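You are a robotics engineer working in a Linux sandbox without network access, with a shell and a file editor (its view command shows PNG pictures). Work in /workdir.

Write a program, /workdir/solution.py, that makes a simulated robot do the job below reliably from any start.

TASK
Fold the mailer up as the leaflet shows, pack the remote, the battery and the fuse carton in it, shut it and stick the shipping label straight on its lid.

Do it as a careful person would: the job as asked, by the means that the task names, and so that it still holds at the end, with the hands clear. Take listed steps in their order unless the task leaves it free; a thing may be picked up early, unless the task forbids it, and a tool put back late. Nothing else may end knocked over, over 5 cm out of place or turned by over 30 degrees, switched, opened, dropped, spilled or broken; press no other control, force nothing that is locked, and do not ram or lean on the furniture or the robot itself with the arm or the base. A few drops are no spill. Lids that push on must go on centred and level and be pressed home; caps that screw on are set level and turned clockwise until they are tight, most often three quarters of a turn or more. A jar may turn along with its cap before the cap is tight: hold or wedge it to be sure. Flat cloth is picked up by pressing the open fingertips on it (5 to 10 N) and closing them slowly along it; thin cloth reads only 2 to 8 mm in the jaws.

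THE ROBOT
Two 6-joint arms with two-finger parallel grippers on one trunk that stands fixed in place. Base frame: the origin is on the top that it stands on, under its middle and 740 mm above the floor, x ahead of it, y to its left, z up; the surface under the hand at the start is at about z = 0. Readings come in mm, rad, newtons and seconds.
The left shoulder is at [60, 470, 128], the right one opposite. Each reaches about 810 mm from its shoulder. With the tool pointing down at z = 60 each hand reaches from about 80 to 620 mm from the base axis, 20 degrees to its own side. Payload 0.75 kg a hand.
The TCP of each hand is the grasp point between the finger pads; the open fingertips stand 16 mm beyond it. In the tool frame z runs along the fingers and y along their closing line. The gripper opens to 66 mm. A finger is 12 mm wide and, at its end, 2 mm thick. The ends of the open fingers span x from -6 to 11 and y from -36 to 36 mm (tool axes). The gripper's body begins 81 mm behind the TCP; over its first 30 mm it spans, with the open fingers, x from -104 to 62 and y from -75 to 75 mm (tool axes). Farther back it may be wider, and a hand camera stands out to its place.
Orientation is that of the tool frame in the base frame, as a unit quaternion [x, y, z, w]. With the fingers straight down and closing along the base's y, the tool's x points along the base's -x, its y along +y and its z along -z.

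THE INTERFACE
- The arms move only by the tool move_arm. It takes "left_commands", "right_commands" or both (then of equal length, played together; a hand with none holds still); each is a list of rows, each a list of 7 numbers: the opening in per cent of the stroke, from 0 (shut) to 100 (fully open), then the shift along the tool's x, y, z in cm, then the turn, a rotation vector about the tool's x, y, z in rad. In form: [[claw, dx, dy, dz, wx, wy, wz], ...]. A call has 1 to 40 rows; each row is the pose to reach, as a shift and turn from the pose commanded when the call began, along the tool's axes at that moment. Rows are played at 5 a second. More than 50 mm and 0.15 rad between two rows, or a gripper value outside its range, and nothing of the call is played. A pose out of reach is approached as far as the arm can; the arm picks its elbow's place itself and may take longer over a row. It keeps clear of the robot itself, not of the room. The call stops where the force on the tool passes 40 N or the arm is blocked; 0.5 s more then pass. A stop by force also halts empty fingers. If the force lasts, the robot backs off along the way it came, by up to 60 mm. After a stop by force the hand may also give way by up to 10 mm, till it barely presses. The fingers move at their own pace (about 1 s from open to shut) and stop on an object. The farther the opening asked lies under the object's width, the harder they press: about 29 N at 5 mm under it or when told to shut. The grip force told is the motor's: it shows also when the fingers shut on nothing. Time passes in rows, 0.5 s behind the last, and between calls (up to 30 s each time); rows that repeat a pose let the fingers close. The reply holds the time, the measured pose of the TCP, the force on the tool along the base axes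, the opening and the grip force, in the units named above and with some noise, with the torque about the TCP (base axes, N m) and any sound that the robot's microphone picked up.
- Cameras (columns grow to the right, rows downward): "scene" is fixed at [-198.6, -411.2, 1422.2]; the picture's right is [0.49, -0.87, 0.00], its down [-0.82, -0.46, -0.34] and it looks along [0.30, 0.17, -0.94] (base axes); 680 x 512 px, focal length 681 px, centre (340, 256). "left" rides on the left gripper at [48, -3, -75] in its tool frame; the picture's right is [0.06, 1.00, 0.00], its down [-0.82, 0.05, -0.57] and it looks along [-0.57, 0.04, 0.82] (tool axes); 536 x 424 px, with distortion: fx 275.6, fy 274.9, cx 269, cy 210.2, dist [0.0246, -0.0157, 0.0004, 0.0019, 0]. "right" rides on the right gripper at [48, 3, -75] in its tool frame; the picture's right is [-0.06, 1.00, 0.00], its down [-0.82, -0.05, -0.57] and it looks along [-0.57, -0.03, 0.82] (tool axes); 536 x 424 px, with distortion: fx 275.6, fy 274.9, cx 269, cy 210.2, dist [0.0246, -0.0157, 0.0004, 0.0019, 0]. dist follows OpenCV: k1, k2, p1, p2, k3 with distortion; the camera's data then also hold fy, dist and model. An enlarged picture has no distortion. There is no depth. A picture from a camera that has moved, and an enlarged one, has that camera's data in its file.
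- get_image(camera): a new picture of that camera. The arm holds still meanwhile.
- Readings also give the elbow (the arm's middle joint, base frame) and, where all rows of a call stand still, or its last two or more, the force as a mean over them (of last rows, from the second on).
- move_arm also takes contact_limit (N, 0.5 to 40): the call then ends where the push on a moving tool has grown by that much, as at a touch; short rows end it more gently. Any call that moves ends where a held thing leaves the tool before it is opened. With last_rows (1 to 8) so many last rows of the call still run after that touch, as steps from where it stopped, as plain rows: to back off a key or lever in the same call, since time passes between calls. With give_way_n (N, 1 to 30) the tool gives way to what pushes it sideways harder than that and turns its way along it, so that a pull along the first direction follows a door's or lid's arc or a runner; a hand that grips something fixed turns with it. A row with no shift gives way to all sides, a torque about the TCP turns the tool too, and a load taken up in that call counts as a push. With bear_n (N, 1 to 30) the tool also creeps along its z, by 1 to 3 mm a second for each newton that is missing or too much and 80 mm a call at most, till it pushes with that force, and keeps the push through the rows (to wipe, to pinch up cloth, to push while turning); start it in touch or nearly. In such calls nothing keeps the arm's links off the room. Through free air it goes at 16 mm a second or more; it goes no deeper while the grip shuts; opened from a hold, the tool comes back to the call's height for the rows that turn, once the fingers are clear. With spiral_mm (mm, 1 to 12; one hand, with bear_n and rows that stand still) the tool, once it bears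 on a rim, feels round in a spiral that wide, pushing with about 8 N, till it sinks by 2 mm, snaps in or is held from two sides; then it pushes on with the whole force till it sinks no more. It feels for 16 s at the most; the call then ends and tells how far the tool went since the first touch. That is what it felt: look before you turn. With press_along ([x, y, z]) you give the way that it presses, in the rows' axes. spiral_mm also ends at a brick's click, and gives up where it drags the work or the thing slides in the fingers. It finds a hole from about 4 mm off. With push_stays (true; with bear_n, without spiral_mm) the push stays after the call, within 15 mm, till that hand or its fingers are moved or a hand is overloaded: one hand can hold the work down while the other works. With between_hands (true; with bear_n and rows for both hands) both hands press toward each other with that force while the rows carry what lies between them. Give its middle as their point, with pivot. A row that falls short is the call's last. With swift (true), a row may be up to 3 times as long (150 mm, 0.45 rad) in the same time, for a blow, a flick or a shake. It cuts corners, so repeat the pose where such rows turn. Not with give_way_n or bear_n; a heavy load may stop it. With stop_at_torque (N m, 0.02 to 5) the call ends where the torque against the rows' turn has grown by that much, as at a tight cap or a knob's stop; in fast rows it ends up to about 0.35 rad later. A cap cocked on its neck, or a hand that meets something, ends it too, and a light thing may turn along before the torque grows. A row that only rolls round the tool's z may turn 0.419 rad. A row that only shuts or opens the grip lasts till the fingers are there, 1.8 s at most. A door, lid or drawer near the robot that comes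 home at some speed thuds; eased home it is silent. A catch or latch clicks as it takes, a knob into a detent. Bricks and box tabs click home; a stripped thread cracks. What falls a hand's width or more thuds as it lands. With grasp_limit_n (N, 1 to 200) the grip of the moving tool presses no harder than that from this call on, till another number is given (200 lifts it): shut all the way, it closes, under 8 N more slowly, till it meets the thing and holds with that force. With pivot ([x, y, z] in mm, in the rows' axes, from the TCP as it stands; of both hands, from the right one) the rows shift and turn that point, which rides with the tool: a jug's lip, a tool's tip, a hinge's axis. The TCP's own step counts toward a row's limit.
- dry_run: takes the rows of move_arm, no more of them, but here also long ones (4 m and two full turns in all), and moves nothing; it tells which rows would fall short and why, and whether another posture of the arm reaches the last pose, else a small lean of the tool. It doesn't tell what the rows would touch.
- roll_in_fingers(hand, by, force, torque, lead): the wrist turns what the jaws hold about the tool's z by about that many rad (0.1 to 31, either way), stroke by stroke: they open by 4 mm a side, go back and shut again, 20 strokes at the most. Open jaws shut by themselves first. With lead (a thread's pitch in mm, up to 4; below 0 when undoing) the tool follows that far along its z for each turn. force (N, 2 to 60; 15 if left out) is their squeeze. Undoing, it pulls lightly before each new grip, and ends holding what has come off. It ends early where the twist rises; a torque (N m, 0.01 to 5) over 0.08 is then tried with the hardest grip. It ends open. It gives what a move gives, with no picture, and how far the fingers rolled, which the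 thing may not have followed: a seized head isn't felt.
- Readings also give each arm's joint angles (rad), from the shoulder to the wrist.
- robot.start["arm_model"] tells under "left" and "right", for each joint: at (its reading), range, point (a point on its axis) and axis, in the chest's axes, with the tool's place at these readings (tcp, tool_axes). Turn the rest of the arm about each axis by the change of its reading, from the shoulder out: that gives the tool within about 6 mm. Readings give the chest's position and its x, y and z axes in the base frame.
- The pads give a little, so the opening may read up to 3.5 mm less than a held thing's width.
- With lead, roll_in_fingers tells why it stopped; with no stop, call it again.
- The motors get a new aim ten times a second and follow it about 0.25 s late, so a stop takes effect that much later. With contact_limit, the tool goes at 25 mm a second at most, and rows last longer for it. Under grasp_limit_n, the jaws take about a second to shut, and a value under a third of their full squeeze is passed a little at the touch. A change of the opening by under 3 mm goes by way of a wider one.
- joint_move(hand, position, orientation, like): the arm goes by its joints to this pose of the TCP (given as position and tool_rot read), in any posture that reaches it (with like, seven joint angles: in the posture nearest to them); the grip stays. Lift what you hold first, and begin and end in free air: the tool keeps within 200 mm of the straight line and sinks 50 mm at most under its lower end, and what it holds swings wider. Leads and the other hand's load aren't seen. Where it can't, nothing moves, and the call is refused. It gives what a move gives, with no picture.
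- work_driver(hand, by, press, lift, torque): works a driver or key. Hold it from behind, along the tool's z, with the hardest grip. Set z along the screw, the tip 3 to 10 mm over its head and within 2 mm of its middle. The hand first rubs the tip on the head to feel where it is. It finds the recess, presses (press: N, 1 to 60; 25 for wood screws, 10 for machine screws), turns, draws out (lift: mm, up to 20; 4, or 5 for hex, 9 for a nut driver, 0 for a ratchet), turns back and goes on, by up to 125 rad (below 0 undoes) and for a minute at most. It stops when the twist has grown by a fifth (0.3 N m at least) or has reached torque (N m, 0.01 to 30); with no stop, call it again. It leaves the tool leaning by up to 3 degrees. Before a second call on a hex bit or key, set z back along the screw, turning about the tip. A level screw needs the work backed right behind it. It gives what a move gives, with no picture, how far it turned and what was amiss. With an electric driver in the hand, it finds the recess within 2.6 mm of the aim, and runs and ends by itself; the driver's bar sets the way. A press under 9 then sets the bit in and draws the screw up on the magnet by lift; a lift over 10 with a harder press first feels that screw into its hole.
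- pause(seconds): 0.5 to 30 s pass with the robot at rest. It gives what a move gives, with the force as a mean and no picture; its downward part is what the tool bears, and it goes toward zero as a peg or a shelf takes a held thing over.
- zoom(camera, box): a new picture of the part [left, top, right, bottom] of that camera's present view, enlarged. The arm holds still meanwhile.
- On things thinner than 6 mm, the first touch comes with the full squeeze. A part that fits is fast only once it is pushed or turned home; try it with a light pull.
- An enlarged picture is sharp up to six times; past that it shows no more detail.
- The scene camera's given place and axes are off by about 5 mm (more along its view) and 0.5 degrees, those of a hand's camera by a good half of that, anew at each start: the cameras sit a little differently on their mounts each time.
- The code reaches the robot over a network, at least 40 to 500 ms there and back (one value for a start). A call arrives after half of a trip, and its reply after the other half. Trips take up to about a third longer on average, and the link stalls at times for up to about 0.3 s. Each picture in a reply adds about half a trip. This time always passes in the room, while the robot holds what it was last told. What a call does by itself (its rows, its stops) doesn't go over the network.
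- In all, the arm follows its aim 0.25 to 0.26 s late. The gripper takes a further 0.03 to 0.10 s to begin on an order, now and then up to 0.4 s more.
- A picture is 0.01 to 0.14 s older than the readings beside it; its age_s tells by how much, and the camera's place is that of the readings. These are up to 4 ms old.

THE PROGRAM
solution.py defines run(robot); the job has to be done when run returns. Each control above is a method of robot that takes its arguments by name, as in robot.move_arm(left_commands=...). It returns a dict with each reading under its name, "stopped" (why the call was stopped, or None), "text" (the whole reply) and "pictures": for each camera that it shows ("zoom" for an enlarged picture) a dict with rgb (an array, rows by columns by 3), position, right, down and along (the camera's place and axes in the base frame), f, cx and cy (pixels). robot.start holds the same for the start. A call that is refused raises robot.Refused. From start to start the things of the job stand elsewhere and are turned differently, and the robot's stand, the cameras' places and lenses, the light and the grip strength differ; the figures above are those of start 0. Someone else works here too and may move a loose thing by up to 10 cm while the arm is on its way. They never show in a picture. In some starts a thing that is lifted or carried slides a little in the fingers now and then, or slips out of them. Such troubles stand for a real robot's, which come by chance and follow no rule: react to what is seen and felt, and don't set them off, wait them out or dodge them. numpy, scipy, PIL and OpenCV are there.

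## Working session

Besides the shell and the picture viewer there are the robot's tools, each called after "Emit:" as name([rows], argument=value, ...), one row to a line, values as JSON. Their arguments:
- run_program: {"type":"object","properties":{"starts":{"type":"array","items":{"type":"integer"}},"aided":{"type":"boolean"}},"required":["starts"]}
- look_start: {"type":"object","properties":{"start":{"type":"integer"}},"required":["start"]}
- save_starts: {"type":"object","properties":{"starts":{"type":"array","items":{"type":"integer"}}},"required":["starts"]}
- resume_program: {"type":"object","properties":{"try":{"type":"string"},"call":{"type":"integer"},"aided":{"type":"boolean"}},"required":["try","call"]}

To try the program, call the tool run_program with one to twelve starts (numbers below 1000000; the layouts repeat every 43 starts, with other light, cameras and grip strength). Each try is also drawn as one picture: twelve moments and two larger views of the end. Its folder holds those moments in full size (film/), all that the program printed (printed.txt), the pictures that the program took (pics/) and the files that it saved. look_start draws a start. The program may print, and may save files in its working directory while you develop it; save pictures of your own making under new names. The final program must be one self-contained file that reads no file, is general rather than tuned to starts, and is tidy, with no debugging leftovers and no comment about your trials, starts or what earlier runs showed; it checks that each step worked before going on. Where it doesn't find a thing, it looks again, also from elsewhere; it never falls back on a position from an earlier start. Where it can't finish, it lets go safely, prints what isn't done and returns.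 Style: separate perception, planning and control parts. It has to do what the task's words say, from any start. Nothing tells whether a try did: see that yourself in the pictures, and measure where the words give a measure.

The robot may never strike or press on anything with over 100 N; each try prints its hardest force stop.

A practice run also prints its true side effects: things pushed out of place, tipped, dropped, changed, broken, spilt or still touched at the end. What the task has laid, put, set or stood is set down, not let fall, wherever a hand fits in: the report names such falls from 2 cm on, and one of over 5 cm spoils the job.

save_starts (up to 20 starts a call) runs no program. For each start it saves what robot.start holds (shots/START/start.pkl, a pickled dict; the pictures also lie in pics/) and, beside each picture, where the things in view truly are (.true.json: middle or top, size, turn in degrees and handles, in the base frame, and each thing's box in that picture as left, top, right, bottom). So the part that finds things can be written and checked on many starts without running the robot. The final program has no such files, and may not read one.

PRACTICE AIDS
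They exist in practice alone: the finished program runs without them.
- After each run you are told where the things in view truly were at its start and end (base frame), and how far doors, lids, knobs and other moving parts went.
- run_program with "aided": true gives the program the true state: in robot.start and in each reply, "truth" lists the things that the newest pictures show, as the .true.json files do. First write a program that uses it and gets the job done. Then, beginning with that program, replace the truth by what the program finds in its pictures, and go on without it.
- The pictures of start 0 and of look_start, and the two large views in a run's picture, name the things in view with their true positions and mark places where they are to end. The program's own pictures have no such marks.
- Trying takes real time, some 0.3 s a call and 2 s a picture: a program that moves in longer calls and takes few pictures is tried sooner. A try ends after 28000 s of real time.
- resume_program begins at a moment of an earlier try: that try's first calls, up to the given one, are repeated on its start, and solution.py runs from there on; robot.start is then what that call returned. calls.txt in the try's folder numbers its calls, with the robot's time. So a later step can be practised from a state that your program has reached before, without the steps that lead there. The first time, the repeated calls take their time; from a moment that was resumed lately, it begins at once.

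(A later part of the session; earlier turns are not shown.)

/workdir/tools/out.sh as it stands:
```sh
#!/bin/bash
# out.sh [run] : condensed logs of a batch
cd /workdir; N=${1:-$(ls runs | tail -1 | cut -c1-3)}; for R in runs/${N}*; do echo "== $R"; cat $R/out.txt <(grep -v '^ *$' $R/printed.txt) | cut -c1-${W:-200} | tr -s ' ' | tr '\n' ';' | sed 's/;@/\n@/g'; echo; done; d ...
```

Emit:
run_program(starts=[0,2,5,7,13,22,39,15], aided=true)

```text
start 0: the program ran to its end; ended at 113 s after 49 calls; force stops 1, the hardest at 40 N; side effects: none; picture: runs/033_start0/film.png
truly, at the start (base frame, mm): mailer middle [290.0, -92.0, 2.0], turned 45.0 degrees; remote middle [264.0, 201.0, 8.0], turned -106.0 degrees; mailer inside top [287.0, -89.0, 3.0], turned 45.0 degrees; battery middle [27.0, 209.0, 8.0], turned 26.0 degrees; fuse carton middle [316.0, 294.0, 8.0], turned 125.0 degrees; shipping label middle [231.0, -466.0, 75.0], turned -107.0 degrees; mailer right back ear middle [309.0, 60.0, 2.0], turned to 0.0 degrees (shut 90.0, open 0.0); mailer right lid wing middle [236.0, 121.0, 2.0], turned to 0.0 degrees (shut 90.0, open 0.0); mailer right wall top middle [411.0, 31.0, 2.0], turned to 0.0 degrees (shut 90.0, open 0.0); mailer right inner wall middle [438.0, 59.0, 2.0], turned to 0.0 degrees (shut 90.0, open 0.0); mailer right outer wall middle [384.0, 4.0, 2.0], turned to -0.0 degrees (shut 90.0, open 0.0); mailer front wall middle [357.0, -158.0, 2.0], turned to 0.0 degrees (shut 90.0, open 0.0); mailer right front ear middle [441.0, -71.0, 2.0], turned to -0.0 degrees (shut 90.0, open 0.0); mailer back wall middle [223.0, -25.0, 2.0], turned to -0.0 degrees (shut 90.0, open 0.0); mailer left front ear middle [271.0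, -244.0, 2.0], turned to -0.0 degrees (shut 90.0, open 0.0); mailer lid middle [156.0, 40.0, 2.0], turned to -0.0 degrees (shut 90.0, open 0.0)
truly, at the end (base frame, mm): mailer middle [314.0, -55.0, 2.0], turned -21.0 degrees; remote middle [263.0, 400.0, 8.0], turned -106.0 degrees; mailer inside top [315.0, -51.0, 3.0], turned -21.0 degrees; battery middle [27.0, 209.0, 8.0], turned 26.0 degrees; fuse carton middle [414.0, 372.0, 8.0], turned 125.0 degrees; shipping label middle [231.0, -466.0, 75.0], turned -107.0 degrees; mailer right back ear middle [460.0, -11.0, 2.0], turned to 0.3 degrees (shut 90.0, open 0.0); mailer left front ear middle [167.0, -99.0, 2.0], turned to 0.3 degrees (shut 90.0, open 0.0); mailer front wall middle [280.0, -143.0, 2.0], turned to 0.2 degrees (shut 90.0, open 0.0); mailer right lid wing middle [486.0, 80.0, 2.0], turned to 0.7 degrees (shut 90.0, open 0.0); mailer left outer wall middle [188.0, -8.0, 2.0], turned to -0.0 degrees (shut 90.0, open 0.0); mailer back wall middle [347.0, 33.0, 2.0], turned to -0.4 degrees (shut 90.0, open 0.0); mailer lid middle [380.0, 120.0, 2.0], turned to 0.4 degrees (shut 90.0, open 0.0); mailer right outer wall middle [439.0, -103.0, 2.0], turned to 0.1 degrees (shut 90.0, open 0.0); mailer left wall top middle [152.0, 6.0, 2.0], turned to 0.2 degrees (shut 90.0, open 0.0); mailer right wall top middle [475.0, -116.0, 2.0], turned to 0.2 degrees (shut 90.0, open 0.0)
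truly, parts that move: mailer right back ear turns from 90 (shut) to 0 (open) degrees: 0 at the start, 0 to 12.4 on the way, 0.3 at the end; mailer right lid wing turns from 90 (shut) to 0 (open) degrees: 0 at the start, 0 to 9.3 on the way, 0.7 at the end; mailer right wall top turns from 90 (shut) to 0 (open) degrees: 0 at the start, 0 to 0.2 on the way, 0.2 at the end; mailer right inner wall turns from 90 (shut) to 0 (open) degrees: 0 at the start, 0 to 0 on the way, 0 at the end; mailer right outer wall turns from 90 (shut) to 0 (open) degrees: -0 at the start, -0 to 0.1 on the way, 0.1 at the end; mailer front wall turns from 90 (shut) to 0 (open) degrees: 0 at the start, 0 to 0.2 on the way, 0.2 at the end; mailer right front ear turns from 90 (shut) to 0 (open) degrees: -0 at the start, -0 to 0.1 on the way, 0.1 at the end; mailer back wall turns from 90 (shut) to 0 (open) degrees: -0 at the start, -0.4 to 3 on the way, -0.4 at the end
Stopped: stopped in row 23 (right hand): the force on the tool passed its limit at 40 N (the readings are from after the stop); the commanded pose is now the measured one. Not done: placing the mailer, folding the mailer, packing the items, shutting the lid, sticking the label on.

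start 2: the program ran to its end; ended at 604 s after 344 calls; force stops 0; side effects: none; picture: runs/033_start2/film.png
truly, at the start (base frame, mm): mailer middle [287.0, -5.0, 2.0], turned 161.0 degrees; remote middle [152.0, 259.0, 8.0], turned 167.0 degrees; mailer inside top [285.0, -9.0, 3.0], turned 161.0 degrees; battery middle [331.0, 201.0, 8.0], turned 122.0 degrees; fuse carton middle [355.0, 378.0, 8.0], turned -112.0 degrees; shipping label middle [232.0, -490.0, 75.0], turned -55.0 degrees; mailer back wall middle [255.0, -94.0, 2.0], turned to -0.0 degrees (shut 90.0, open 0.0); mailer lid middle [225.0, -182.0, 2.0], turned to -0.0 degrees (shut 90.0, open 0.0); mailer left back ear middle [371.0, -133.0, 2.0], turned to 0.0 degrees (shut 90.0, open 0.0); mailer right back ear middle [141.0, -53.0, 2.0], turned to 0.0 degrees (shut 90.0, open 0.0); mailer front wall middle [318.0, 84.0, 2.0], turned to 0.0 degrees (shut 90.0, open 0.0); mailer left lid wing middle [332.0, -219.0, 2.0], turned to 0.0 degrees (shut 90.0, open 0.0); mailer left outer wall middle [413.0, -49.0, 2.0], turned to -0.0 degrees (shut 90.0, open 0.0); mailer right lid wing middle [118.0, -144.0, 2.0], turned to 0.0 degrees (shut 90.0, open 0.0); mailer right outer wall middle [160.0, 39.0, 2.0], turned to -0.0 degrees (shut 90.0, open 0.0); mailer left wall top middle [450.0, -62.0, 2.0], turned to 0.0 degrees (shut 90.0, open 0.0)
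truly, at the end (base frame, mm): mailer middle [289.0, 29.0, 2.0], turned -91.0 degrees; remote middle [74.0, 259.0, 8.0], turned 138.0 degrees; mailer inside top [293.0, 29.0, 3.0], turned -91.0 degrees; battery middle [471.0, 359.0, 8.0], turned 92.0 degrees; fuse carton middle [355.0, 378.0, 8.0], turned -112.0 degrees; shipping label middle [232.0, -490.0, 75.0], turned -55.0 degrees; mailer left lid wing middle [387.0, 136.0, 126.0], turned to 35.0 degrees (shut 90.0, open 0.0); mailer right lid wing middle [395.0, -87.0, 120.0], turned to 0.8 degrees (shut 90.0, open 0.0); mailer right inner wall middle [286.0, -118.0, 69.0], turned to 62.8 degrees (shut 90.0, open 0.0); mailer right wall top middle [285.0, -134.0, 36.0], turned to 32.1 degrees (shut 90.0, open 0.0); mailer left back ear middle [341.0, 132.0, 43.0], turned to 71.0 degrees (shut 90.0, open 0.0); mailer left front ear middle [240.0, 125.0, 44.0], turned to 90.3 degrees (shut 90.0, open 0.0); mailer left inner wall middle [295.0, 240.0, 2.0], turned to 0.0 degrees (shut 90.0, open 0.0); mailer left wall top middle [294.0, 202.0, 2.0], turned to -0.0 degrees (shut 90.0, open 0.0); mailer tuck flap middle [440.0, 26.0, 198.0], turned to -15.0 degrees (shut 90.0, open 0.0); mailer right back ear middle [336.0, -76.0, 43.0], turned to 69.9 degrees (shut 90.0, open 0.0)
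truly, parts that move: mailer back wall turns from 90 (shut) to 0 (open) degrees: -0 at the start, -0 to 79.9 on the way, 67.4 at the end; mailer lid turns from 90 (shut) to 0 (open) degrees: -0 at the start, -0.2 to 13.5 on the way, -0.2 at the end; mailer left back ear turns from 90 (shut) to 0 (open) degrees: 0 at the start, -0.9 to 129.5 on the way, 71 at the end; mailer right back ear turns from 90 (shut) to 0 (open) degrees: 0 at the start, -11.1 to 127.4 on the way, 69.9 at the end; mailer front wall turns from 90 (shut) to 0 (open) degrees: 0 at the start, 0 to 142.1 on the way, 62.2 at the end; mailer left lid wing turns from 90 (shut) to 0 (open) degrees: 0 at the start, 0 to 68 on the way, 35 at the end; mailer left outer wall turns from 90 (shut) to 0 (open) degrees: -0 at the start, -0 to 0.5 on the way, 0 at the end; mailer right lid wing turns from 90 (shut) to 0 (open) degrees: 0 at the start, 0 to 0.8 on the way, 0.8 at the end
Stopped: this kept failing: slide the mailer. Not done: folding the mailer, packing the items, shutting the lid, sticking the label on.

start 5: the program ran to its end; ended at 573 s after 320 calls; force stops 0; side effects: none; picture: runs/033_start5/film.png
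truly, at the start (base frame, mm): mailer middle [178.0, -126.0, 2.0], turned 152.0 degrees; remote middle [367.0, -450.0, 8.0], turned 20.0 degrees; mailer inside top [176.0, -130.0, 3.0], turned 152.0 degrees; battery middle [232.0, -427.0, 8.0], turned -34.0 degrees; fuse carton middle [633.0, -272.0, 8.0], turned 61.0 degrees; shipping label middle [38.0, 272.0, 75.0], turned 166.0 degrees; mailer front wall middle [222.0, -43.0, 2.0], turned to 0.0 degrees (shut 90.0, open 0.0); mailer left front ear middle [329.0, -102.0, 2.0], turned to -0.0 degrees (shut 90.0, open 0.0); mailer right front ear middle [115.0, 13.0, 2.0], turned to -0.0 degrees (shut 90.0, open 0.0); mailer left outer wall middle [296.0, -190.0, 2.0], turned to -0.0 degrees (shut 90.0, open 0.0); mailer left wall top middle [330.0, -208.0, 2.0], turned to 0.0 degrees (shut 90.0, open 0.0); mailer left lid wing middle [189.0, -345.0, 2.0], turned to 0.0 degrees (shut 90.0, open 0.0); mailer left back ear middle [241.0, -266.0, 2.0], turned to 0.0 degrees (shut 90.0, open 0.0); mailer left inner wall middle [364.0, -226.0, 2.0], turned to 0.0 degrees (shut 90.0, open 0.0); mailer right outer wall middle [59.0, -63.0, 2.0], turned to -0.0 degrees (shut 90.0, open 0.0); mailer back wall middle [133.0, -210.0, 2.0], turned to -0.0 degrees (shut 90.0, open 0.0)
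truly, at the end (base frame, mm): mailer middle [279.0, -53.0, 2.0], turned -98.0 degrees; remote middle [367.0, -450.0, 8.0], turned 20.0 degrees; mailer inside top [283.0, -53.0, 3.0], turned -98.0 degrees; battery middle [255.0, -489.0, 8.0], turned -64.0 degrees; fuse carton middle [633.0, -272.0, 8.0], turned 61.0 degrees; shipping label middle [38.0, 272.0, 75.0], turned 166.0 degrees; mailer right lid wing middle [349.0, -171.0, 127.0], turned to 38.7 degrees (shut 90.0, open 0.0); mailer left lid wing middle [377.0, 41.0, 128.0], turned to 43.4 degrees (shut 90.0, open 0.0); mailer left inner wall middle [295.0, 62.0, 78.0], turned to 70.7 degrees (shut 90.0, open 0.0); mailer left wall top middle [299.0, 92.0, 58.0], turned to 32.4 degrees (shut 90.0, open 0.0); mailer tuck flap middle [404.0, -70.0, 208.0], turned to 0.2 degrees (shut 90.0, open 0.0); mailer left front ear middle [246.0, 50.0, 43.0], turned to 84.1 degrees (shut 90.0, open 0.0); mailer left outer wall middle [296.0, 68.0, 28.0], turned to 48.4 degrees (shut 90.0, open 0.0); mailer right back ear middle [313.0, -161.0, 43.0], turned to 73.8 degrees (shut 90.0, open 0.0); mailer left back ear middle [341.0, 42.0, 43.0], turned to 73.9 degrees (shut 90.0, open 0.0); mailer right inner wall middle [251.0, -262.0, 2.0], turned to 0.1 degrees (shut 90.0, open 0.0)
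truly, parts that move: mailer front wall turns from 90 (shut) to 0 (open) degrees: 0 at the start, 0 to 142.6 on the way, 68.6 at the end; mailer left front ear turns from 90 (shut) to 0 (open) degrees: -0 at the start, -16.7 to 149.4 on the way, 84.1 at the end; mailer right front ear turns from 90 (shut) to 0 (open) degrees: -0 at the start, -4 to 157 on the way, 88 at the end; mailer left outer wall turns from 90 (shut) to 0 (open) degrees: -0 at the start, -0.9 to 91 on the way, 48.4 at the end; mailer left wall top turns from 90 (shut) to 0 (open) degrees: 0 at the start, -0.4 to 60.9 on the way, 32.4 at the end; mailer left lid wing turns from 90 (shut) to 0 (open) degrees: 0 at the start, 0 to 88 on the way, 43.4 at the end; mailer left back ear turns from 90 (shut) to 0 (open) degrees: 0 at the start, -6.7 to 133 on the way, 73.9 at the end; mailer left inner wall turns from 90 (shut) to 0 (open) degrees: 0 at the start, 0 to 122.8 on the way, 70.7 at the end
Stopped: this kept failing: slide the mailer. Not done: folding the mailer, packing the items, shutting the lid, sticking the label on.

start 7: the program ran to its end; ended at 539 s after 263 calls; force stops 0; side effects: none; picture: runs/033_start7/film.png
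truly, at the start (base frame, mm): mailer middle [240.0, 69.0, 2.0], turned -101.0 degrees; remote middle [493.0, 274.0, 8.0], turned -126.0 degrees; mailer inside top [244.0, 68.0, 3.0], turned -101.0 degrees; battery middle [283.0, 412.0, 8.0], turned 12.0 degrees; fuse carton middle [461.0, 392.0, 8.0], turned -159.0 degrees; shipping label middle [121.0, -270.0, 75.0], turned -123.0 degrees; mailer back wall middle [333.0, 51.0, 2.0], turned to -0.0 degrees (shut 90.0, open 0.0); mailer right back ear middle [309.0, -68.0, 2.0], turned to 0.0 degrees (shut 90.0, open 0.0); mailer right outer wall middle [215.0, -63.0, 2.0], turned to -0.0 degrees (shut 90.0, open 0.0); mailer lid middle [424.0, 34.0, 2.0], turned to -0.0 degrees (shut 90.0, open 0.0); mailer right wall top middle [208.0, -101.0, 2.0], turned to 0.0 degrees (shut 90.0, open 0.0); mailer right lid wing middle [403.0, -77.0, 2.0], turned to 0.0 degrees (shut 90.0, open 0.0); mailer front wall middle [147.0, 87.0, 2.0], turned to 0.0 degrees (shut 90.0, open 0.0); mailer right front ear middle [126.0, -33.0, 2.0], turned to -0.0 degrees (shut 90.0, open 0.0); mailer right inner wall middle [201.0, -138.0, 2.0], turned to 0.0 degrees (shut 90.0, open 0.0); mailer left back ear middle [354.0, 171.0, 2.0], turned to 0.0 degrees (shut 90.0, open 0.0)
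truly, at the end (base frame, mm): mailer middle [194.0, 20.0, 2.0], turned -77.0 degrees; remote middle [570.0, 334.0, 8.0], turned -155.0 degrees; mailer inside top [198.0, 21.0, 3.0], turned -77.0 degrees; battery middle [282.0, 452.0, 8.0], turned 11.0 degrees; fuse carton middle [461.0, 392.0, 8.0], turned -159.0 degrees; shipping label middle [121.0, -270.0, 75.0], turned -123.0 degrees; mailer right lid wing middle [287.0, -70.0, 130.0], turned to 39.2 degrees (shut 90.0, open 0.0); mailer left lid wing middle [240.0, 140.0, 130.0], turned to 39.8 degrees (shut 90.0, open 0.0); mailer right inner wall middle [227.0, -127.0, 62.0], turned to 67.5 degrees (shut 90.0, open 0.0); mailer tuck flap middle [300.0, 44.0, 213.0], turned to -10.0 degrees (shut 90.0, open 0.0); mailer right wall top middle [231.0, -143.0, 29.0], turned to 33.4 degrees (shut 90.0, open 0.0); mailer right back ear middle [261.0, -73.0, 41.0], turned to 66.4 degrees (shut 90.0, open 0.0); mailer right front ear middle [175.0, -83.0, 41.0], turned to 87.3 degrees (shut 90.0, open 0.0); mailer right outer wall middle [223.0, -109.0, 14.0], turned to 20.4 degrees (shut 90.0, open 0.0); label feeder middle [157.0, -294.0, 38.0], turned -123.0 degrees; mailer lid middle [280.0, 39.0, 127.0], turned to 5.3 degrees (shut 90.0, open 0.0)
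truly, parts that move: mailer back wall turns from 90 (shut) to 0 (open) degrees: -0 at the start, -0 to 82.4 on the way, 78.1 at the end; mailer right back ear turns from 90 (shut) to 0 (open) degrees: 0 at the start, -9.7 to 134.1 on the way, 66.4 at the end; mailer right outer wall turns from 90 (shut) to 0 (open) degrees: -0 at the start, -0.5 to 91.3 on the way, 20.4 at the end; mailer lid turns from 90 (shut) to 0 (open) degrees: -0 at the start, -0 to 15.3 on the way, 5.3 at the end; mailer right wall top turns from 90 (shut) to 0 (open) degrees: 0 at the start, -0.3 to 65.8 on the way, 33.4 at the end; mailer right lid wing turns from 90 (shut) to 0 (open) degrees: 0 at the start, 0 to 84.5 on the way, 39.2 at the end; mailer front wall turns from 90 (shut) to 0 (open) degrees: 0 at the start, 0 to 142.1 on the way, 76.1 at the end; mailer right front ear turns from 90 (shut) to 0 (open) degrees: -0 at the start, -14.6 to 155.4 on the way, 87.3 at the end
Stopped: this kept failing: roll side right. Not done: folding the mailer, packing the items, shutting the lid, sticking the label on.

start 13: the program ran to its end; ended at 471 s after 256 calls; force stops 0; side effects: none; picture: runs/033_start13/film.png
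truly, at the start (base frame, mm): mailer middle [183.0, 47.0, 2.0], turned -107.0 degrees; remote middle [447.0, 332.0, 8.0], turned 2.0 degrees; mailer inside top [187.0, 45.0, 3.0], turned -107.0 degrees; battery middle [196.0, 446.0, 8.0], turned -145.0 degrees; fuse carton middle [332.0, 398.0, 8.0], turned 68.0 degrees; shipping label middle [180.0, -285.0, 75.0], turned -124.0 degrees; mailer back wall middle [274.0, 18.0, 2.0], turned to -0.0 degrees (shut 90.0, open 0.0); mailer lid middle [362.0, -9.0, 2.0], turned to -0.0 degrees (shut 90.0, open 0.0); mailer right back ear middle [236.0, -97.0, 2.0], turned to 0.0 degrees (shut 90.0, open 0.0); mailer right lid wing middle [328.0, -118.0, 2.0], turned to 0.0 degrees (shut 90.0, open 0.0); mailer left back ear middle [309.0, 135.0, 2.0], turned to 0.0 degrees (shut 90.0, open 0.0); mailer left lid wing middle [396.0, 99.0, 2.0], turned to 0.0 degrees (shut 90.0, open 0.0); mailer tuck flap middle [447.0, -36.0, 2.0], turned to -0.0 degrees (shut 90.0, open 0.0); mailer right outer wall middle [143.0, -81.0, 2.0], turned to -0.0 degrees (shut 90.0, open 0.0); mailer right wall top middle [132.0, -118.0, 2.0], turned to 0.0 degrees (shut 90.0, open 0.0); mailer left outer wall middle [223.0, 175.0, 2.0], turned to -0.0 degrees (shut 90.0, open 0.0)
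truly, at the end (base frame, mm): mailer middle [205.0, 12.0, 2.0], turned -73.0 degrees; remote middle [447.0, 332.0, 8.0], turned 2.0 degrees; mailer inside top [209.0, 13.0, 3.0], turned -73.0 degrees; battery middle [196.0, 446.0, 8.0], turned -145.0 degrees; fuse carton middle [351.0, 437.0, 8.0], turned 98.0 degrees; shipping label middle [180.0, -285.0, 75.0], turned -124.0 degrees; mailer right lid wing middle [337.0, -61.0, 122.0], turned to 39.3 degrees (shut 90.0, open 0.0); mailer right inner wall middle [248.0, -129.0, 68.0], turned to 62.3 degrees (shut 90.0, open 0.0); mailer left lid wing middle [272.0, 140.0, 124.0], turned to 52.1 degrees (shut 90.0, open 0.0); mailer right wall top middle [253.0, -145.0, 35.0], turned to 33.5 degrees (shut 90.0, open 0.0); mailer right back ear middle [287.0, -72.0, 44.0], turned to 70.4 degrees (shut 90.0, open 0.0); mailer tuck flap middle [358.0, 58.0, 194.0], turned to 0.3 degrees (shut 90.0, open 0.0); mailer right front ear middle [193.0, -93.0, 41.0], turned to 84.9 degrees (shut 90.0, open 0.0); mailer right outer wall middle [243.0, -113.0, 17.0], turned to 25.5 degrees (shut 90.0, open 0.0); mailer lid middle [320.0, 47.0, 115.0], turned to 3.0 degrees (shut 90.0, open 0.0); label feeder middle [216.0, -309.0, 38.0], turned -124.0 degrees
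truly, parts that move: mailer back wall turns from 90 (shut) to 0 (open) degrees: -0 at the start, -0 to 77.7 on the way, 60.3 at the end; mailer lid turns from 90 (shut) to 0 (open) degrees: -0 at the start, -0 to 15.9 on the way, 3 at the end; mailer right back ear turns from 90 (shut) to 0 (open) degrees: 0 at the start, -6.7 to 127.5 on the way, 70.4 at the end; mailer right lid wing turns from 90 (shut) to 0 (open) degrees: 0 at the start, 0 to 75.1 on the way, 39.3 at the end; mailer left back ear turns from 90 (shut) to 0 (open) degrees: 0 at the start, -1.1 to 142 on the way, 79.6 at the end; mailer left lid wing turns from 90 (shut) to 0 (open) degrees: 0 at the start, 0 to 99.2 on the way, 52.1 at the end; mailer tuck flap turns from 90 (shut) to 0 (open) degrees: -0 at the start, -0 to 0.6 on the way, 0.3 at the end; mailer right outer wall turns from 90 (shut) to 0 (open) degrees: -0 at the start, -0.3 to 93.1 on the way, 25.5 at the end
Stopped: this kept failing: roll side right. Not done: folding the mailer, packing the items, shutting the lid, sticking the label on.

start 22: the program ran to its end; ended at 807 s after 446 calls; force stops 0; side effects: none; picture: runs/033_start22/film.png
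truly, at the start (base frame, mm): mailer middle [288.0, 51.0, 2.0], turned -89.0 degrees; remote middle [536.0, 276.0, 8.0], turned 75.0 degrees; mailer inside top [292.0, 51.0, 3.0], turned -89.0 degrees; battery middle [314.0, 396.0, 8.0], turned -126.0 degrees; fuse carton middle [160.0, 280.0, 8.0], turned -49.0 degrees; shipping label middle [275.0, -359.0, 75.0], turned -71.0 degrees; mailer right back ear middle [384.0, -69.0, 2.0], turned to 0.0 degrees (shut 90.0, open 0.0); mailer right outer wall middle [291.0, -83.0, 2.0], turned to -0.0 degrees (shut 90.0, open 0.0); mailer right wall top middle [292.0, -122.0, 2.0], turned to 0.0 degrees (shut 90.0, open 0.0); mailer back wall middle [383.0, 53.0, 2.0], turned to -0.0 degrees (shut 90.0, open 0.0); mailer right inner wall middle [293.0, -160.0, 2.0], turned to 0.0 degrees (shut 90.0, open 0.0); mailer right lid wing middle [478.0, -59.0, 2.0], turned to 0.0 degrees (shut 90.0, open 0.0); mailer right front ear middle [198.0, -72.0, 2.0], turned to -0.0 degrees (shut 90.0, open 0.0); mailer lid middle [476.0, 55.0, 2.0], turned to -0.0 degrees (shut 90.0, open 0.0); mailer front wall middle [194.0, 49.0, 2.0], turned to 0.0 degrees (shut 90.0, open 0.0); mailer left inner wall middle [284.0, 262.0, 2.0], turned to 0.0 degrees (shut 90.0, open 0.0)
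truly, at the end (base frame, mm): mailer middle [344.0, -14.0, 2.0], turned -77.0 degrees; remote middle [536.0, 276.0, 8.0], turned 75.0 degrees; mailer inside top [348.0, -13.0, 3.0], turned -77.0 degrees; battery middle [351.0, 452.0, 8.0], turned -140.0 degrees; fuse carton middle [81.0, 260.0, 8.0], turned 14.0 degrees; shipping label middle [275.0, -359.0, 75.0], turned -71.0 degrees; mailer left lid wing middle [415.0, 106.0, 127.0], turned to 56.2 degrees (shut 90.0, open 0.0); mailer right lid wing middle [473.0, -99.0, 121.0], turned to 21.1 degrees (shut 90.0, open 0.0); mailer left back ear middle [371.0, 91.0, 44.0], turned to 85.7 degrees (shut 90.0, open 0.0); label feeder middle [315.0, -345.0, 38.0], turned -71.0 degrees; mailer tuck flap middle [503.0, 22.0, 191.0], turned to -16.2 degrees (shut 90.0, open 0.0); mailer right inner wall middle [391.0, -220.0, 2.0], turned to 0.1 degrees (shut 90.0, open 0.0); mailer right front ear middle [328.0, -122.0, 40.0], turned to 76.2 degrees (shut 90.0, open 0.0); mailer right back ear middle [415.0, -99.0, 44.0], turned to 83.1 degrees (shut 90.0, open 0.0); mailer left inner wall middle [297.0, 192.0, 2.0], turned to -0.2 degrees (shut 90.0, open 0.0); mailer left front ear middle [285.0, 71.0, 40.0], turned to 87.9 degrees (shut 90.0, open 0.0)
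truly, parts that move: mailer right back ear turns from 90 (shut) to 0 (open) degrees: 0 at the start, -8.9 to 147.4 on the way, 83.1 at the end; mailer right outer wall turns from 90 (shut) to 0 (open) degrees: -0 at the start, -0.9 to 1.8 on the way, 0.1 at the end; mailer right wall top turns from 90 (shut) to 0 (open) degrees: 0 at the start, -0.3 to 0.2 on the way, -0.1 at the end; mailer back wall turns from 90 (shut) to 0 (open) degrees: -0 at the start, -0 to 79.2 on the way, 64.2 at the end; mailer right inner wall turns from 90 (shut) to 0 (open) degrees: 0 at the start, -0.1 to 0.6 on the way, 0.1 at the end; mailer right lid wing turns from 90 (shut) to 0 (open) degrees: 0 at the start, 0 to 21.4 on the way, 21.1 at the end; mailer right front ear turns from 90 (shut) to 0 (open) degrees: -0 at the start, -18.7 to 159.1 on the way, 76.2 at the end; mailer lid turns from 90 (shut) to 0 (open) degrees: -0 at the start, -1.4 to 12.1 on the way, -0.9 at the end
Stopped: this kept failing: roll side right. Not done: folding the mailer, packing the items, shutting the lid, sticking the label on.

start 39: the program ran to its end; ended at 92 s after 50 calls; force stops 1, the hardest at 40 N; side effects: none; picture: runs/033_start39/film.png
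truly, at the start (base frame, mm): mailer middle [392.0, 59.0, 2.0], turned 98.0 degrees; remote middle [113.0, 279.0, 8.0], turned 117.0 degrees; mailer inside top [388.0, 58.0, 3.0], turned 98.0 degrees; battery middle [229.0, 303.0, 8.0], turned 84.0 degrees; fuse carton middle [230.0, 546.0, 8.0], turned 87.0 degrees; shipping label middle [122.0, -225.0, 75.0], turned -78.0 degrees; leaflet middle [539.0, -398.0, 133.0], turned -75.0 degrees; mailer right inner wall middle [362.0, 268.0, 2.0], turned to 0.0 degrees (shut 90.0, open 0.0); mailer right wall top middle [367.0, 230.0, 2.0], turned to 0.0 degrees (shut 90.0, open 0.0); mailer right outer wall middle [373.0, 191.0, 2.0], turned to -0.0 degrees (shut 90.0, open 0.0); mailer right back ear middle [282.0, 166.0, 2.0], turned to 0.0 degrees (shut 90.0, open 0.0); mailer right front ear middle [467.0, 192.0, 2.0], turned to -0.0 degrees (shut 90.0, open 0.0); mailer left inner wall middle [422.0, -150.0, 2.0], turned to 0.0 degrees (shut 90.0, open 0.0); label feeder middle [165.0, -216.0, 38.0], turned -78.0 degrees; mailer right lid wing middle [190.0, 144.0, 2.0], turned to 0.0 degrees (shut 90.0, open 0.0); mailer left wall top middle [416.0, -112.0, 2.0], turned to 0.0 degrees (shut 90.0, open 0.0)
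truly, at the end (base frame, mm): mailer middle [392.0, 59.0, 2.0], turned 98.0 degrees; remote middle [36.0, 257.0, 8.0], turned 147.0 degrees; mailer inside top [388.0, 58.0, 3.0], turned 98.0 degrees; battery middle [271.0, 421.0, 8.0], turned 84.0 degrees; fuse carton middle [230.0, 546.0, 8.0], turned 87.0 degrees; shipping label middle [122.0, -225.0, 75.0], turned -78.0 degrees; mailer left back ear middle [317.0, -75.0, 2.0], turned to 0.0 degrees (shut 90.0, open 0.0); mailer left lid wing middle [222.0, -80.0, 2.0], turned to 0.0 degrees (shut 90.0, open 0.0); mailer right lid wing middle [190.0, 144.0, 2.0], turned to 0.0 degrees (shut 90.0, open 0.0); mailer tuck flap middle [118.0, 19.0, 2.0], turned to -0.0 degrees (shut 90.0, open 0.0); label feeder middle [165.0, -216.0, 38.0], turned -78.0 degrees; mailer left outer wall middle [411.0, -74.0, 2.0], turned to -0.0 degrees (shut 90.0, open 0.0); mailer lid middle [206.0, 32.0, 2.0], turned to -0.0 degrees (shut 90.0, open 0.0); mailer back wall middle [298.0, 45.0, 2.0], turned to -0.0 degrees (shut 90.0, open 0.0); mailer left wall top middle [416.0, -112.0, 2.0], turned to 0.0 degrees (shut 90.0, open 0.0); mailer left inner wall middle [422.0, -150.0, 2.0], turned to 0.0 degrees (shut 90.0, open 0.0)
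truly, parts that move: mailer right inner wall turns from 90 (shut) to 0 (open) degrees: 0 at the start, 0 to 0 on the way, 0 at the end; mailer right wall top turns from 90 (shut) to 0 (open) degrees: 0 at the start, 0 to 0 on the way, 0 at the end; mailer right outer wall turns from 90 (shut) to 0 (open) degrees: -0 at the start, -0 to -0 on the way, -0 at the end; mailer right back ear turns from 90 (shut) to 0 (open) degrees: 0 at the start, 0 to 0 on the way, 0 at the end; mailer right front ear turns from 90 (shut) to 0 (open) degrees: -0 at the start, -0 to -0 on the way, -0 at the end; mailer left inner wall turns from 90 (shut) to 0 (open) degrees: 0 at the start, 0 to 0 on the way, 0 at the end; mailer right lid wing turns from 90 (shut) to 0 (open) degrees: 0 at the start, 0 to 0 on the way, 0 at the end; mailer left wall top turns from 90 (shut) to 0 (open) degrees: 0 at the start, 0 to 0 on the way, 0 at the end
Stopped: stopped in row 7 (left hand): the force on the tool passed its limit at 40 N (the readings are from after the stop); the commanded pose is now the measured one. Not done: placing the mailer, folding the mailer, packing the items, shutting the lid, sticking the label on.

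start 15: the program ran to its end; ended at 834 s after 498 calls; force stops 0; side effects: none; picture: runs/033_start15/film.png
truly, at the start (base frame, mm): mailer middle [369.0, -40.0, 2.0], turned -81.0 degrees; remote middle [439.0, 199.0, 8.0], turned 2.0 degrees; mailer inside top [373.0, -40.0, 3.0], turned -81.0 degrees; battery middle [110.0, 222.0, 8.0], turned 39.0 degrees; fuse carton middle [381.0, 391.0, 8.0], turned -3.0 degrees; shipping label middle [271.0, -412.0, 75.0], turned -84.0 degrees; mailer left inner wall middle [335.0, 168.0, 2.0], turned to 0.0 degrees (shut 90.0, open 0.0); mailer right front ear middle [297.0, -175.0, 2.0], turned to -0.0 degrees (shut 90.0, open 0.0); mailer right outer wall middle [391.0, -172.0, 2.0], turned to -0.0 degrees (shut 90.0, open 0.0); mailer left wall top middle [341.0, 130.0, 2.0], turned to 0.0 degrees (shut 90.0, open 0.0); mailer front wall middle [276.0, -55.0, 2.0], turned to 0.0 degrees (shut 90.0, open 0.0); mailer right wall top middle [397.0, -211.0, 2.0], turned to 0.0 degrees (shut 90.0, open 0.0); mailer left back ear middle [441.0, 95.0, 2.0], turned to 0.0 degrees (shut 90.0, open 0.0); mailer right inner wall middle [403.0, -249.0, 2.0], turned to 0.0 degrees (shut 90.0, open 0.0); mailer left outer wall middle [347.0, 92.0, 2.0], turned to -0.0 degrees (shut 90.0, open 0.0); mailer right back ear middle [480.0, -145.0, 2.0], turned to 0.0 degrees (shut 90.0, open 0.0)
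truly, at the end (base frame, mm): mailer middle [175.0, 5.0, 2.0], turned -107.0 degrees; remote middle [475.0, 300.0, 8.0], turned -58.0 degrees; mailer inside top [179.0, 4.0, 3.0], turned -107.0 degrees; battery middle [72.0, 222.0, 8.0], turned 39.0 degrees; fuse carton middle [381.0, 391.0, 8.0], turned -3.0 degrees; shipping label middle [271.0, -412.0, 75.0], turned -84.0 degrees; mailer right lid wing middle [249.0, -136.0, 118.0], turned to 11.9 degrees (shut 90.0, open 0.0); mailer tuck flap middle [332.0, -44.0, 190.0], turned to -21.5 degrees (shut 90.0, open 0.0); mailer left lid wing middle [307.0, 78.0, 122.0], turned to 33.1 degrees (shut 90.0, open 0.0); mailer lid middle [287.0, -30.0, 116.0], turned to 4.2 degrees (shut 90.0, open 0.0); mailer left back ear middle [256.0, 86.0, 44.0], turned to 75.3 degrees (shut 90.0, open 0.0); mailer right back ear middle [196.0, -112.0, 43.0], turned to 66.4 degrees (shut 90.0, open 0.0); mailer left inner wall middle [237.0, 207.0, 2.0], turned to 0.1 degrees (shut 90.0, open 0.0); mailer right inner wall middle [132.0, -134.0, 67.0], turned to 66.3 degrees (shut 90.0, open 0.0); mailer left wall top middle [226.0, 170.0, 2.0], turned to 0.2 degrees (shut 90.0, open 0.0); label feeder middle [314.0, -408.0, 38.0], turned -84.0 degrees
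truly, parts that move: mailer left inner wall turns from 90 (shut) to 0 (open) degrees: 0 at the start, -0.1 to 0.2 on the way, 0.1 at the end; mailer right front ear turns from 90 (shut) to 0 (open) degrees: -0 at the start, -17.2 to 159.2 on the way, 87.5 at the end; mailer right outer wall turns from 90 (shut) to 0 (open) degrees: -0 at the start, -0.3 to 91.3 on the way, 23.1 at the end; mailer left wall top turns from 90 (shut) to 0 (open) degrees: 0 at the start, -0.1 to 0.3 on the way, 0.2 at the end; mailer front wall turns from 90 (shut) to 0 (open) degrees: 0 at the start, 0 to 142.8 on the way, 66.7 at the end; mailer right wall top turns from 90 (shut) to 0 (open) degrees: 0 at the start, -0.3 to 64.2 on the way, 32.8 at the end; mailer left back ear turns from 90 (shut) to 0 (open) degrees: 0 at the start, -1.1 to 132.4 on the way, 75.3 at the end; mailer right inner wall turns from 90 (shut) to 0 (open) degrees: 0 at the start, 0 to 120.3 on the way, 66.3 at the end
Stopped: this kept failing: slide the mailer. Not done: folding the mailer, packing the items, shutting the lid, sticking the label on.
```

```bash
cd /workdir && tools/out.sh | wc -c; for R in runs/033*; do echo $R $(grep '^@' $R/out.txt | cut -d' ' -f2 | tr '\n' ' ' | sed 's/raise_//g;s/fold_//g;s/_side//g') $(tail -1 $R/out.txt | cut -c1-22); done
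```

```text
12644
runs/033_start0 set_up END 112s real 223s
runs/033_start13 set_up front back ears ears ears roll roll roll roll roll END 471s real 1068s F7
runs/033_start15 set_up front back ears ears ears roll roll roll roll roll roll roll END 834s real 1807s F6
runs/033_start2 set_up front back ears ears roll roll roll END 604s real 1250s F6
runs/033_start22 set_up front back ears ears ears ears roll roll roll roll roll roll roll roll roll END 807s real 1761s F8
runs/033_start39 set_up END 92s real 179s
runs/033_start5 set_up front back ears ears roll roll END 573s real 1250s F6
runs/033_start7 set_up front back ears ears roll roll roll roll roll END 539s real 1119s F7
```

```bash
cd /workdir; W=130 tools/out.sh 033_start2 | cut -c1-420; W=130 tools/out.sh 033_start7 | cut -c1-330;  grep -h '^@.*ears' -A3 runs/033_start{5,13,15}/out.txt | grep '#' | cut -c1-120
```

```text
== runs/033_start2
calib 10 / 10 (284,-7,160.9) gauge (2,3,0.0);survey rem err(1,1,3.0) bat err(1,-0,-2.0) fus err(0,-0,-8.0) lab err(-4,1,-5.0)
@17 set_up; slide to [300. 60. -83.]; #20 saw remote err(1,-2,0.6); #22 saw remote err(1,-4,0.9); park remote (69,260,-42.1); #33 saw battery err(-1,-0,-0.3); #35 saw battery err(-1,-0,-0.4); park battery (469,359,91.7); #52 99s (335,-43,21.9) d(-7,-2,0.7) ; #60 120s (277,27,-68.7) d(30,-27,14.3) ; #68 140s (299,36,-81.1) d(23,-4,1.9) ; #76 160s (295,49,-82.3) d(11,-6,0.7) ; #84 179s (295,55,-82.7) d(4,-6,0.3) ;calib
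@96 raise_front; by right slack 15; #111 221s (295,56,-83.0) d(-0,1,-0.3) F84
@111 raise_back; by left slack 38; #133 266s (301,56,-82.4) d(0,5,0.7) B82 T-15 wL10
@133 fold_ears; by left slack 38; #149 305s (301,51,-89.9) d(6,-0,-7.6) F71 B71 beL71 feL90 wL35
@149 fold_ears; by right slack 9; #166 345s (311,55,-86.1) d(-4,10,3.8) beR70 feR91
@166 roll_side; by right slack 26; #201 411s (320,55,-84.2) d(-0,9,2.0) F85 B86 oR49 rR34 iR66 beR71
@201 roll_side; by right slack 64; #226 460s (349,21,-102.1) d(37,25,-17.9) oR25 rR32 iR63 beR70 feR85
@226 roll_side; slide to [285. 15. -90.]; #239 480s (304,25,-90.3) d(-10,19,-0.3) ; #252 495s (303,25,-90.2) d(-10,18,-0.2) ; #265 510s (302,26,-90.5) d(-11,17,-0.5) ; #278 525s (301,27,-90.5) d(-12,16,-0.5) ; #291 540s (299,27,-90.6) d(-12,14,-0.6) ; #304 556s (299,27,-90.7) d(-12,14,-0.7) ; #317 571s (299,27,-90.7) d(-12,14,-0.7) ; #330 586s (299,27,-90.7) d(-12,14,-0.7) ; #343 601s (299,27,-90.7) d(-12,14,-0.7) ;E
== runs/033_start22
calib 10 / 10 (286,44,-89.6) gauge (7,-2,-0.7);survey rem err(-7,3,5.7) bat err(1,0,1.7) fus err(1,-2,-5.3) lab err(2,-0,1.7)
@17 set_up; slide to [255. 60. -97.]; #26 44s (255,61,-97.4) d(-1,-1,-0.4) ;calib 10 / 10 (254,61,-97.4) gauge (7,-2,-0.8)
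@41 raise_front; by left slack 14; #56 89s (256,59,-96.8) d(1,2,0.6) F84 feR-6 feL-6
@56 raise_back; by left slack 9; #78 134s (262,58,-96.8) d(0,7,0.0) B82 T-17 wL11
@78 fold_ears; by left slack 46; #95 172s (263,54,-103.8) d(4,1,-7.0) F71 B71 beL69 feL90 wL29
@95 fold_ears; by left slack 48; #109 199s (264,54,-104.1) d(-0,0,-0.4) beL86 wL62
@109 fold_ears; slide to [255. 60. -90.]; #112 saw fuse carton err(-1,0,0.1); #114 saw fuse carton err(-0,0,0.4); park fuse carton (120,275,-19.3); #135 245s (255,59,-90.6) d(1,0,-0.6) ; by right slack 23; #152 285s (264,63,-84.9) d(-4,8,5.7) beR70 feR89 wR21
@152 fold_ears; by right slack 35; #166 311s (264,64,-85.2) d(-0,1,-0.3) beR83
@166 roll_side; by left slack 25; #201 376s (260,114,-65.9) d(-50,0,19.3) F85 B86 feR70 oL90 rL0 iL0 beL84
@201 roll_side; by left slack 17; #227 425s (267,133,-74.7) d(-15,14,-8.8) rL0 iL0 beL84
@227 roll_side; by right slack 14; #263 490s (278,127,-67.2) d(8,9,7.5) oR90 rR-0 iR0 beR83 feR89 beL79
@263 roll_side; by left slack 6; #290 539s (293,135,-75.3) d(-1,17,-8.1) beR79 rL0 iL0 beL79
@290 roll_side; by right slack 4; #317 588s (316,135,-81.4) d(5,22,-6.1) rR-0 iR0 beR79 feL84
@317 roll_side; slide to [300. 0. -90.]; #329 606s (296,127,-83.4) d(-127,-4,6.6) F63 B64 oL0; #331 saw battery err(0,0,0.1); #333 saw battery err(-1,-0,-0.1); park battery (356,445,39.2); #355 643s (302,-8,-89.2) d(8,2,0.8) ; by right slack 73; #381 692s (326,-17,-83.9) d(9,24,5.4) F85 B86 rR82 iR0 beR79 feR86 beL86 wL56
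@381 roll_side; by right slack 63; #408 740s (346,-24,-83.2) d(10,19,0.6) iR0 beR79 feR90 feL88
@408 roll_side; by left slack 46; #445 804s (357,-19,-77.9) d(-4,11,5.3) beR83 feR76 oL90 rL82 iL-0 beL86
@445 roll_side; by right slack 12;END 807s real 1761s F80 B64 T-16 beR83 feR76 wR21 beL86 feL88 wL56;Stopped: this kept failing: roll side right. Not done: folding the mailer, packing the items, shutting the lid, sticking the label;
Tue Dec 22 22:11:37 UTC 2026
== runs/033_start7
calib 10 / 10 (248,62,-101.6) gauge (5,9,-0.8);survey rem err(8,-4,1.8) bat err(-4,-4,-11.2) fus err(6,13,-80.2) lab err(1,1,3.8)
@17 set_up; slide to [300. 90. -90.]; #20 saw remote err(1,-1,0.0); #22 saw remote err(1,-2,-0.0); park remote (581,324,23.2); #33 saw battery err(-1,2,-0.4); #35 saw battery err(-1,3,-0.5); park battery (294,447,10.7); #52 96s (292,89,-90.6) d(1,-8,-0.6) ;calib 8 / 8 (293,88,-90.6) gauge (8,9,-0.8)
@64 raise_front; by right slack 2; #79 143s (295,88,-91.0) d(-0,2,-0.4) F84
@79 raise_back; by left slack 12; #101 192s (298,90,-90.2) d(-2,4,0.8) B82 T-10 wL11
@101 fold_ears; by left slack 8; #117 233s (298,87,-96.5) d(4,0,-6.3) F71 B71 beL73 feL90 wL40
@117 fold_ears; slide to [ 240. 60. -104.]; #128 251s (245,63,-103.6) d(-4,4,0.4) ; by right slack -7; #144 293s (252,65,-99.2) d(-4,7,4.4) beR75 feR88 wR46
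@144 roll_side; slide to [255. 90. -83.]; #155 313s (261,87,-84.4) d(3,5,-1.4) ; by right slack 20; #188 383s (266,85,-87.2) d(3,5,-2.8) F85 B86 oR50 rR35 iR70 beR76
@188 roll_side; by right slack 43; #213 433s (271,60,-98.0) d(25,3,-10.8) L5 oR21 rR35 iR69 beR66 feR83
@213 roll_side; by right slack 13; #237 484s (250,37,-95.5) d(26,-17,2.5) oR21 rR35 iR69 beR68 feR86
@237 roll_side; by right slack 46; #262 535s (214,17,-81.5) d(23,-35,13.9) oR20 rR33 iR68 beR66 feR87 wR39
@262 roll_side; by right slack 30;END 539s real 1119s F76 B78 L5 T-10 oR20 rR33 iR68 beR66 feR87 wR39 beL72 feL90 wL40;Stopped: this kept failing: roll side right. Not done: folding the mailer, packing the items, shutting the lid, sticking the label;
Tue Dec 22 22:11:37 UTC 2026
  #108 217s (266,-104,-83.9) d(1,11,-0.9) L6
  #142 303s (264,-106,-81.3) d(-4,-4,6.6) beR74 feR89 wR39
  #92 167s (295,67,-90.0) d(7,1,-7.3) F71 B71 L4 beL68 feL89 wL26
  #105 193s (302,67,-90.1) d(-0,7,-0.2) beL80 wL54
  #107 saw fuse carton err(-1,1,0.2)
  #109 saw fuse carton err(-1,2,0.2)
  #121 238s (304,18,-90.9) d(6,-0,-8.4) F71 B71 beL67 feL90 wL27
  #134 266s (309,13,-96.0) d(5,5,-5.1) beL76 wL43
  #151 306s (320,17,-91.9) d(-4,11,4.1) beR72 feR90 wR9
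```

```bash
cd /workdir && cat > tools/mv.sh <<'E'
#!/bin/bash
# mv.sh run_start from to [parts regex]
awk -v a=$2 -v b=$3 '/^#/{n=substr($1,2)+0; if(n>=a&&n<=b)print}' /workdir/runs/$1/moves.txt | python3 -c "
import sys,re
for l in sys.stdin:
    a,b=l.split('|'); a=re.sub(r'-?\d+\.\d*',lambda m:str(round(float(m[0]))),a); a=re.sub(r' \d+s \w*:',' :',a).replace(' ]',']')
    print(a.strip(),'|',*re.findall(r'\[.*\] \S+',b.replace(',','')),*re.findall(r'\b(?:${4:-[a-zA-Z]+})-?\d+',b))"
E
chmod +x tools/mv.sh; tools/mv.sh 033_start2 136 143 'B|F|L|beL|feL|wL'; tools/mv.sh 033_start2 167 196 'B|F|oR|rR|iR|beR|feR'; grep -n "def ear" -A16 exp/b1.py | cut -c1-250
```

```text
#136 :924 r[8 -5 2] e[0 1 0] F[-6 3 23] w0 | [300 57 2] -82 F74 B75 wL10
#137 :935 l[-141 90 19] e[1 0 -3] F[-1 -1 2] w0 | [300 57 2] -82 F74 B75 wL10
#139 :936 l[-62 50 35] e[0 8 2] F[-3 3 1] w0 r[14 3 3] e[6 9 0] F[7 2 18] w0 | [310 50 2] -90 F74 B80 beL130 wL68
#140 :937 l[-154 46 100] e[2 2 1] F[0 -1 -4] w0 r[14 3 3] e[6 8 0] F[5 1 19] w0 | [310 50 2] -90 F74 B76 beL71 wL36
#141 :935 l[-141 -87 23] e[1 2 1] F[1 1 3] w0 | [310 50 2] -90 F74 B76 beL71
#143 :936 l[-60 -40 33] e[1 0 1] F[-1 0 1] w0 r[14 2 3] e[6 8 0] F[6 1 22] w0 | [310 51 2] -90 F62 B76 beL71 feL161
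#167 :947 r[227 -25 21] e[2 0 2] F[-1 0 3] w66 l[-26 -75 50] e[0 1 1] F[2 1 2] w40 | [327 53 2] -89 F46 B67 beR70 feR91
#168 :950 l[-25 -59 52] e[1 0 0] F[-7 -3 -1] w25 | [327 53 2] -89 F68 B67 beR70 feR91
#169 :950 l[-24 -54 54] e[2 5 2] F[-3 0 5] w2 | [322 54 2] -86 F86 B66 beR70 feR91
#170 :950 l[-26 -56 80] e[0 3 -2] F[0 0 -4] w2 | [315 57 15] -86 F77 B66 beR70 feR91
#171 :951 r[211 -24 20] e[4 1 -2] F[9 -5 2] w66 | [315 57 15] -86 F77 B66 beR70 feR91
#173 :952 r[130 -25 130] e[1 0 2] F[-1 0 -1] w66 l[-29 -56 54] e[-3 3 2] F[-4 -2 8] w2 | [315 59 2] -86 F91 B66 oR55 rR8 iR7 beR71 feR91
#174 :954 r[198 -1 60] e[0 0 1] F[-2 0 2] w66 l[-26 -56 54] e[0 3 3] F[-1 0 2] w2 | [316 57 2] -85 F90 B66 oR24 beR70 feR91
#175 :955 l[-26 -57 54] e[0 2 2] F[-1 0 1] w30 | [316 57 2] -85 F79 B66 oR24 beR70 feR91
#176 :956 l[-24 -57 106] e[2 2 -1] F[0 0 -3] w30 | [316 57 2] -85 F79 B66 oR24 beR70 feR91
#177 :1004 l[-50 -4 100] e[0 1 -1] F[7 4 0] w0 | [316 57 2] -85 F79 B66 oR24 beR70 feR91
#178 :1005 l[-51 -1 15] e[-1 4 1] F[1 1 3] w0 | [316 57 2] -85 F79 B66 oR24 beR70 feR91
#179 :1005 l[-52 -3 2] e[-2 2 0] F[1 2 23] w0 | [316 57 2] -85 F79 B66 oR24 feR91
#180 :1006 r[39 -2 86] e[1 0 1] F[-1 0 7] w30 l[-52 -3 2] e[-2 2 0] F[-2 3 19] w0 | [316 57 2] -85 F79 B65 oR90 rR62 iR23 beR98 feR94
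#181 :1009 r[82 -5 85] e[-1 -2 -5] F[-8 5 1] w66 l[-52 -3 2] e[-2 2 0] F[-1 2 20] w0 | [316 57 2] -85 F79 B65 oR81 rR66 iR21 beR85 feR91
#182 :1011 r[80 -4 69] e[-1 -2 0] F[4 -3 2] w56 l[-52 -3 2] e[-2 2 0] F[3 4 22] w0 | [316 57 2] -85 F79 B65 oR82 rR62 iR34 beR88 feR91
#183 :1012 l[-129 -21 112] e[1 -1 2] F[5 3 0] w0 | [316 57 2] -85 F79 oR82 rR62 iR34 beR88 feR91
#184 :971 l[-60 -36 59] e[1 -2 -1] F[-5 -3 0] w50 | [317 57 2] -86 F87 B65 oR82 rR62 iR34 beR87 feR91
#185 :977 l[-107 38 48] e[0 0 -1] F[1 0 2] w40 | [317 57 2] -86 oR82 rR62 iR34 beR87 feR91
#186 :978 l[-106 37 47] e[1 -1 -2] F[3 -1 6] w2 | [322 61 2] -84 oR81 rR62 iR36 beR85 feR91
#187 :979 l[-99 26 43] e[-2 6 4] F[-1 1 10] w2 | [321 55 2] -82 oR86 rR60 iR33 beR88 feR91
#188 :1014 r[83 2 46] e[2 4 5] F[9 -3 6] w37 | [321 55 2] -81 F78 oR92 rR44 iR92 beR97 feR98
#189 :1015 r[90 1 46] e[-4 3 11] F[-10 6 8] w25 | [321 54 2] -81 oR89 rR40 iR109 beR89 feR89
#190 :1016 r[90 0 46] e[-5 2 10] F[-9 5 9] w24 | [320 54 2] -81 oR89 rR39 iR110 beR89 feR89
#191 :1017 r[91 0 46] e[-4 2 10] F[-2 1 21] w25 | [320 54 2] -81 oR89 rR38 iR111 beR89 feR89
#192 :1018 r[90 -1 45] e[-5 1 10] F[5 -1 24] w29 | [320 55 2] -82 oR90 rR39 iR112 beR91 feR91
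#193 :1019 r[91 -2 46] e[-4 0 11] F[-7 2 6] w25 | [319 55 2] -82 oR90 rR40 iR114 beR90 feR89
#194 :1020 r[95 -1 37] e[0 1 2] F[-9 5 0] w46 | [322 53 2] -80 oR89 rR42 iR106 beR89 feR89
#195 :1023 r[231 16 251] e[1 0 1] F[2 -3 -2] w66 l[-228 16 249] e[2 1 -1] F[-3 -4 -4] w66 | [312 55 2] -83 oR49 rR34 iR66 beR71 feR89
20:def ear(b,h,e,top):
21-    rig=b.rig; name=('back ear' if e>0 else 'front ear'); wall=name.split()[0]; s=SIDE[h]
22-    def A(a,T=0,r=None,z=24):
23-        p,f=on((name,1),(95+(r or np.interp(a,(0,60),(50,42))),e*(59+z),-4),{(name,1):a,wall:b.angles[wall]},(0,0,T)); return b.way(h,p,(46,4),-90,0,None,f)
24-    b.mv(h,[A(10,0,70,88),A(-24,0,70,88),A(-24,0,56,70),A(-24,0,54)],learn=.3); b.angles[name,s]=top
25-    work(b,h,[A(x,2.3*(x>10)) for x in np.linspace(0,top,9)],speed=70); b.sh('ear',h); wait(rig,3)
26-    work(b,h,[A(x) for x in np.linspace(top-20,65,4)]+[A(50,0,65,40),A(40,0,75,88)],speed=100); track(b,{(name,s):80}); b.sh('rest')
27:def ears(b,h,top):
28-    rig=b.rig; o=OTHER[h]
29-    rig.move({h:[b.way(h,(225,-10,130),(25,4),-90,0),b.way(h,(170,0,100),(46,4),-90,0)],o:[b.way(o,(190,-20,100),(25,-5),90,0),b.way(o,(20,-8,100),(8,-5),90,0)]})
30-    hold(b,o,8,-6,(8,-5),90,z=60)
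31-    for e in (1,-1): ear(b,h,e,top)
32-    unhold(rig,o,90); b.mv(o,b.way(o,(200,-20,110),(25,-5),90,0))
33-
34-def side(b,h,N=9):
35-    rig=b.rig; o=OTHER[h]; s=SIDE[h]; O,T,I=('outer',1),('rim',1),('inner',1)
36-    rig.move({h:b.way(h,(250,0,100),(10,0),90,66,(1,0)),o:[b.way(o,(190,-20,100),(25,-5),90,0),b.way(o,(45,-8,100),(8,-5),90,0)]})
37-    hold(b,o,45,-5,(8,-5),90,z=60)
38-    lift(b,h,I,O,(244.5,0),(1,0),90,40,N,1.5,t=1); track(b,{('outer',s):15,('rim',s):0,('inner',s):0}); b.sh('let')
39-    E=on(('inner',s),(s*245,0,0),b.angles)[0]*(s,1,1); assert E[2]>15
40-    def A(a,c,T_=0,o=66,lean=22,f=1,r=228,v=0):
41-        p,n=on(I,(r,v,0),{O:a,T:c/2,I:c/2},(0,0,T_)); return b.way(h,p,(lean,-8),90,o,(f,0),n)
42-    b.mv(h,[b.way(h,(E[0]+8,0,z),(20,0),90,66,(1,0)) for z in (105,max(E[2]-18,5))]); b.angles['outer',s]=0
43-    work(b,h,[A(x,5,1.4*(x>25)) for x in np.linspace((E[2]-18)/2.4,90,7)],speed=100); b.sh('up',h); rig.look(h)
```

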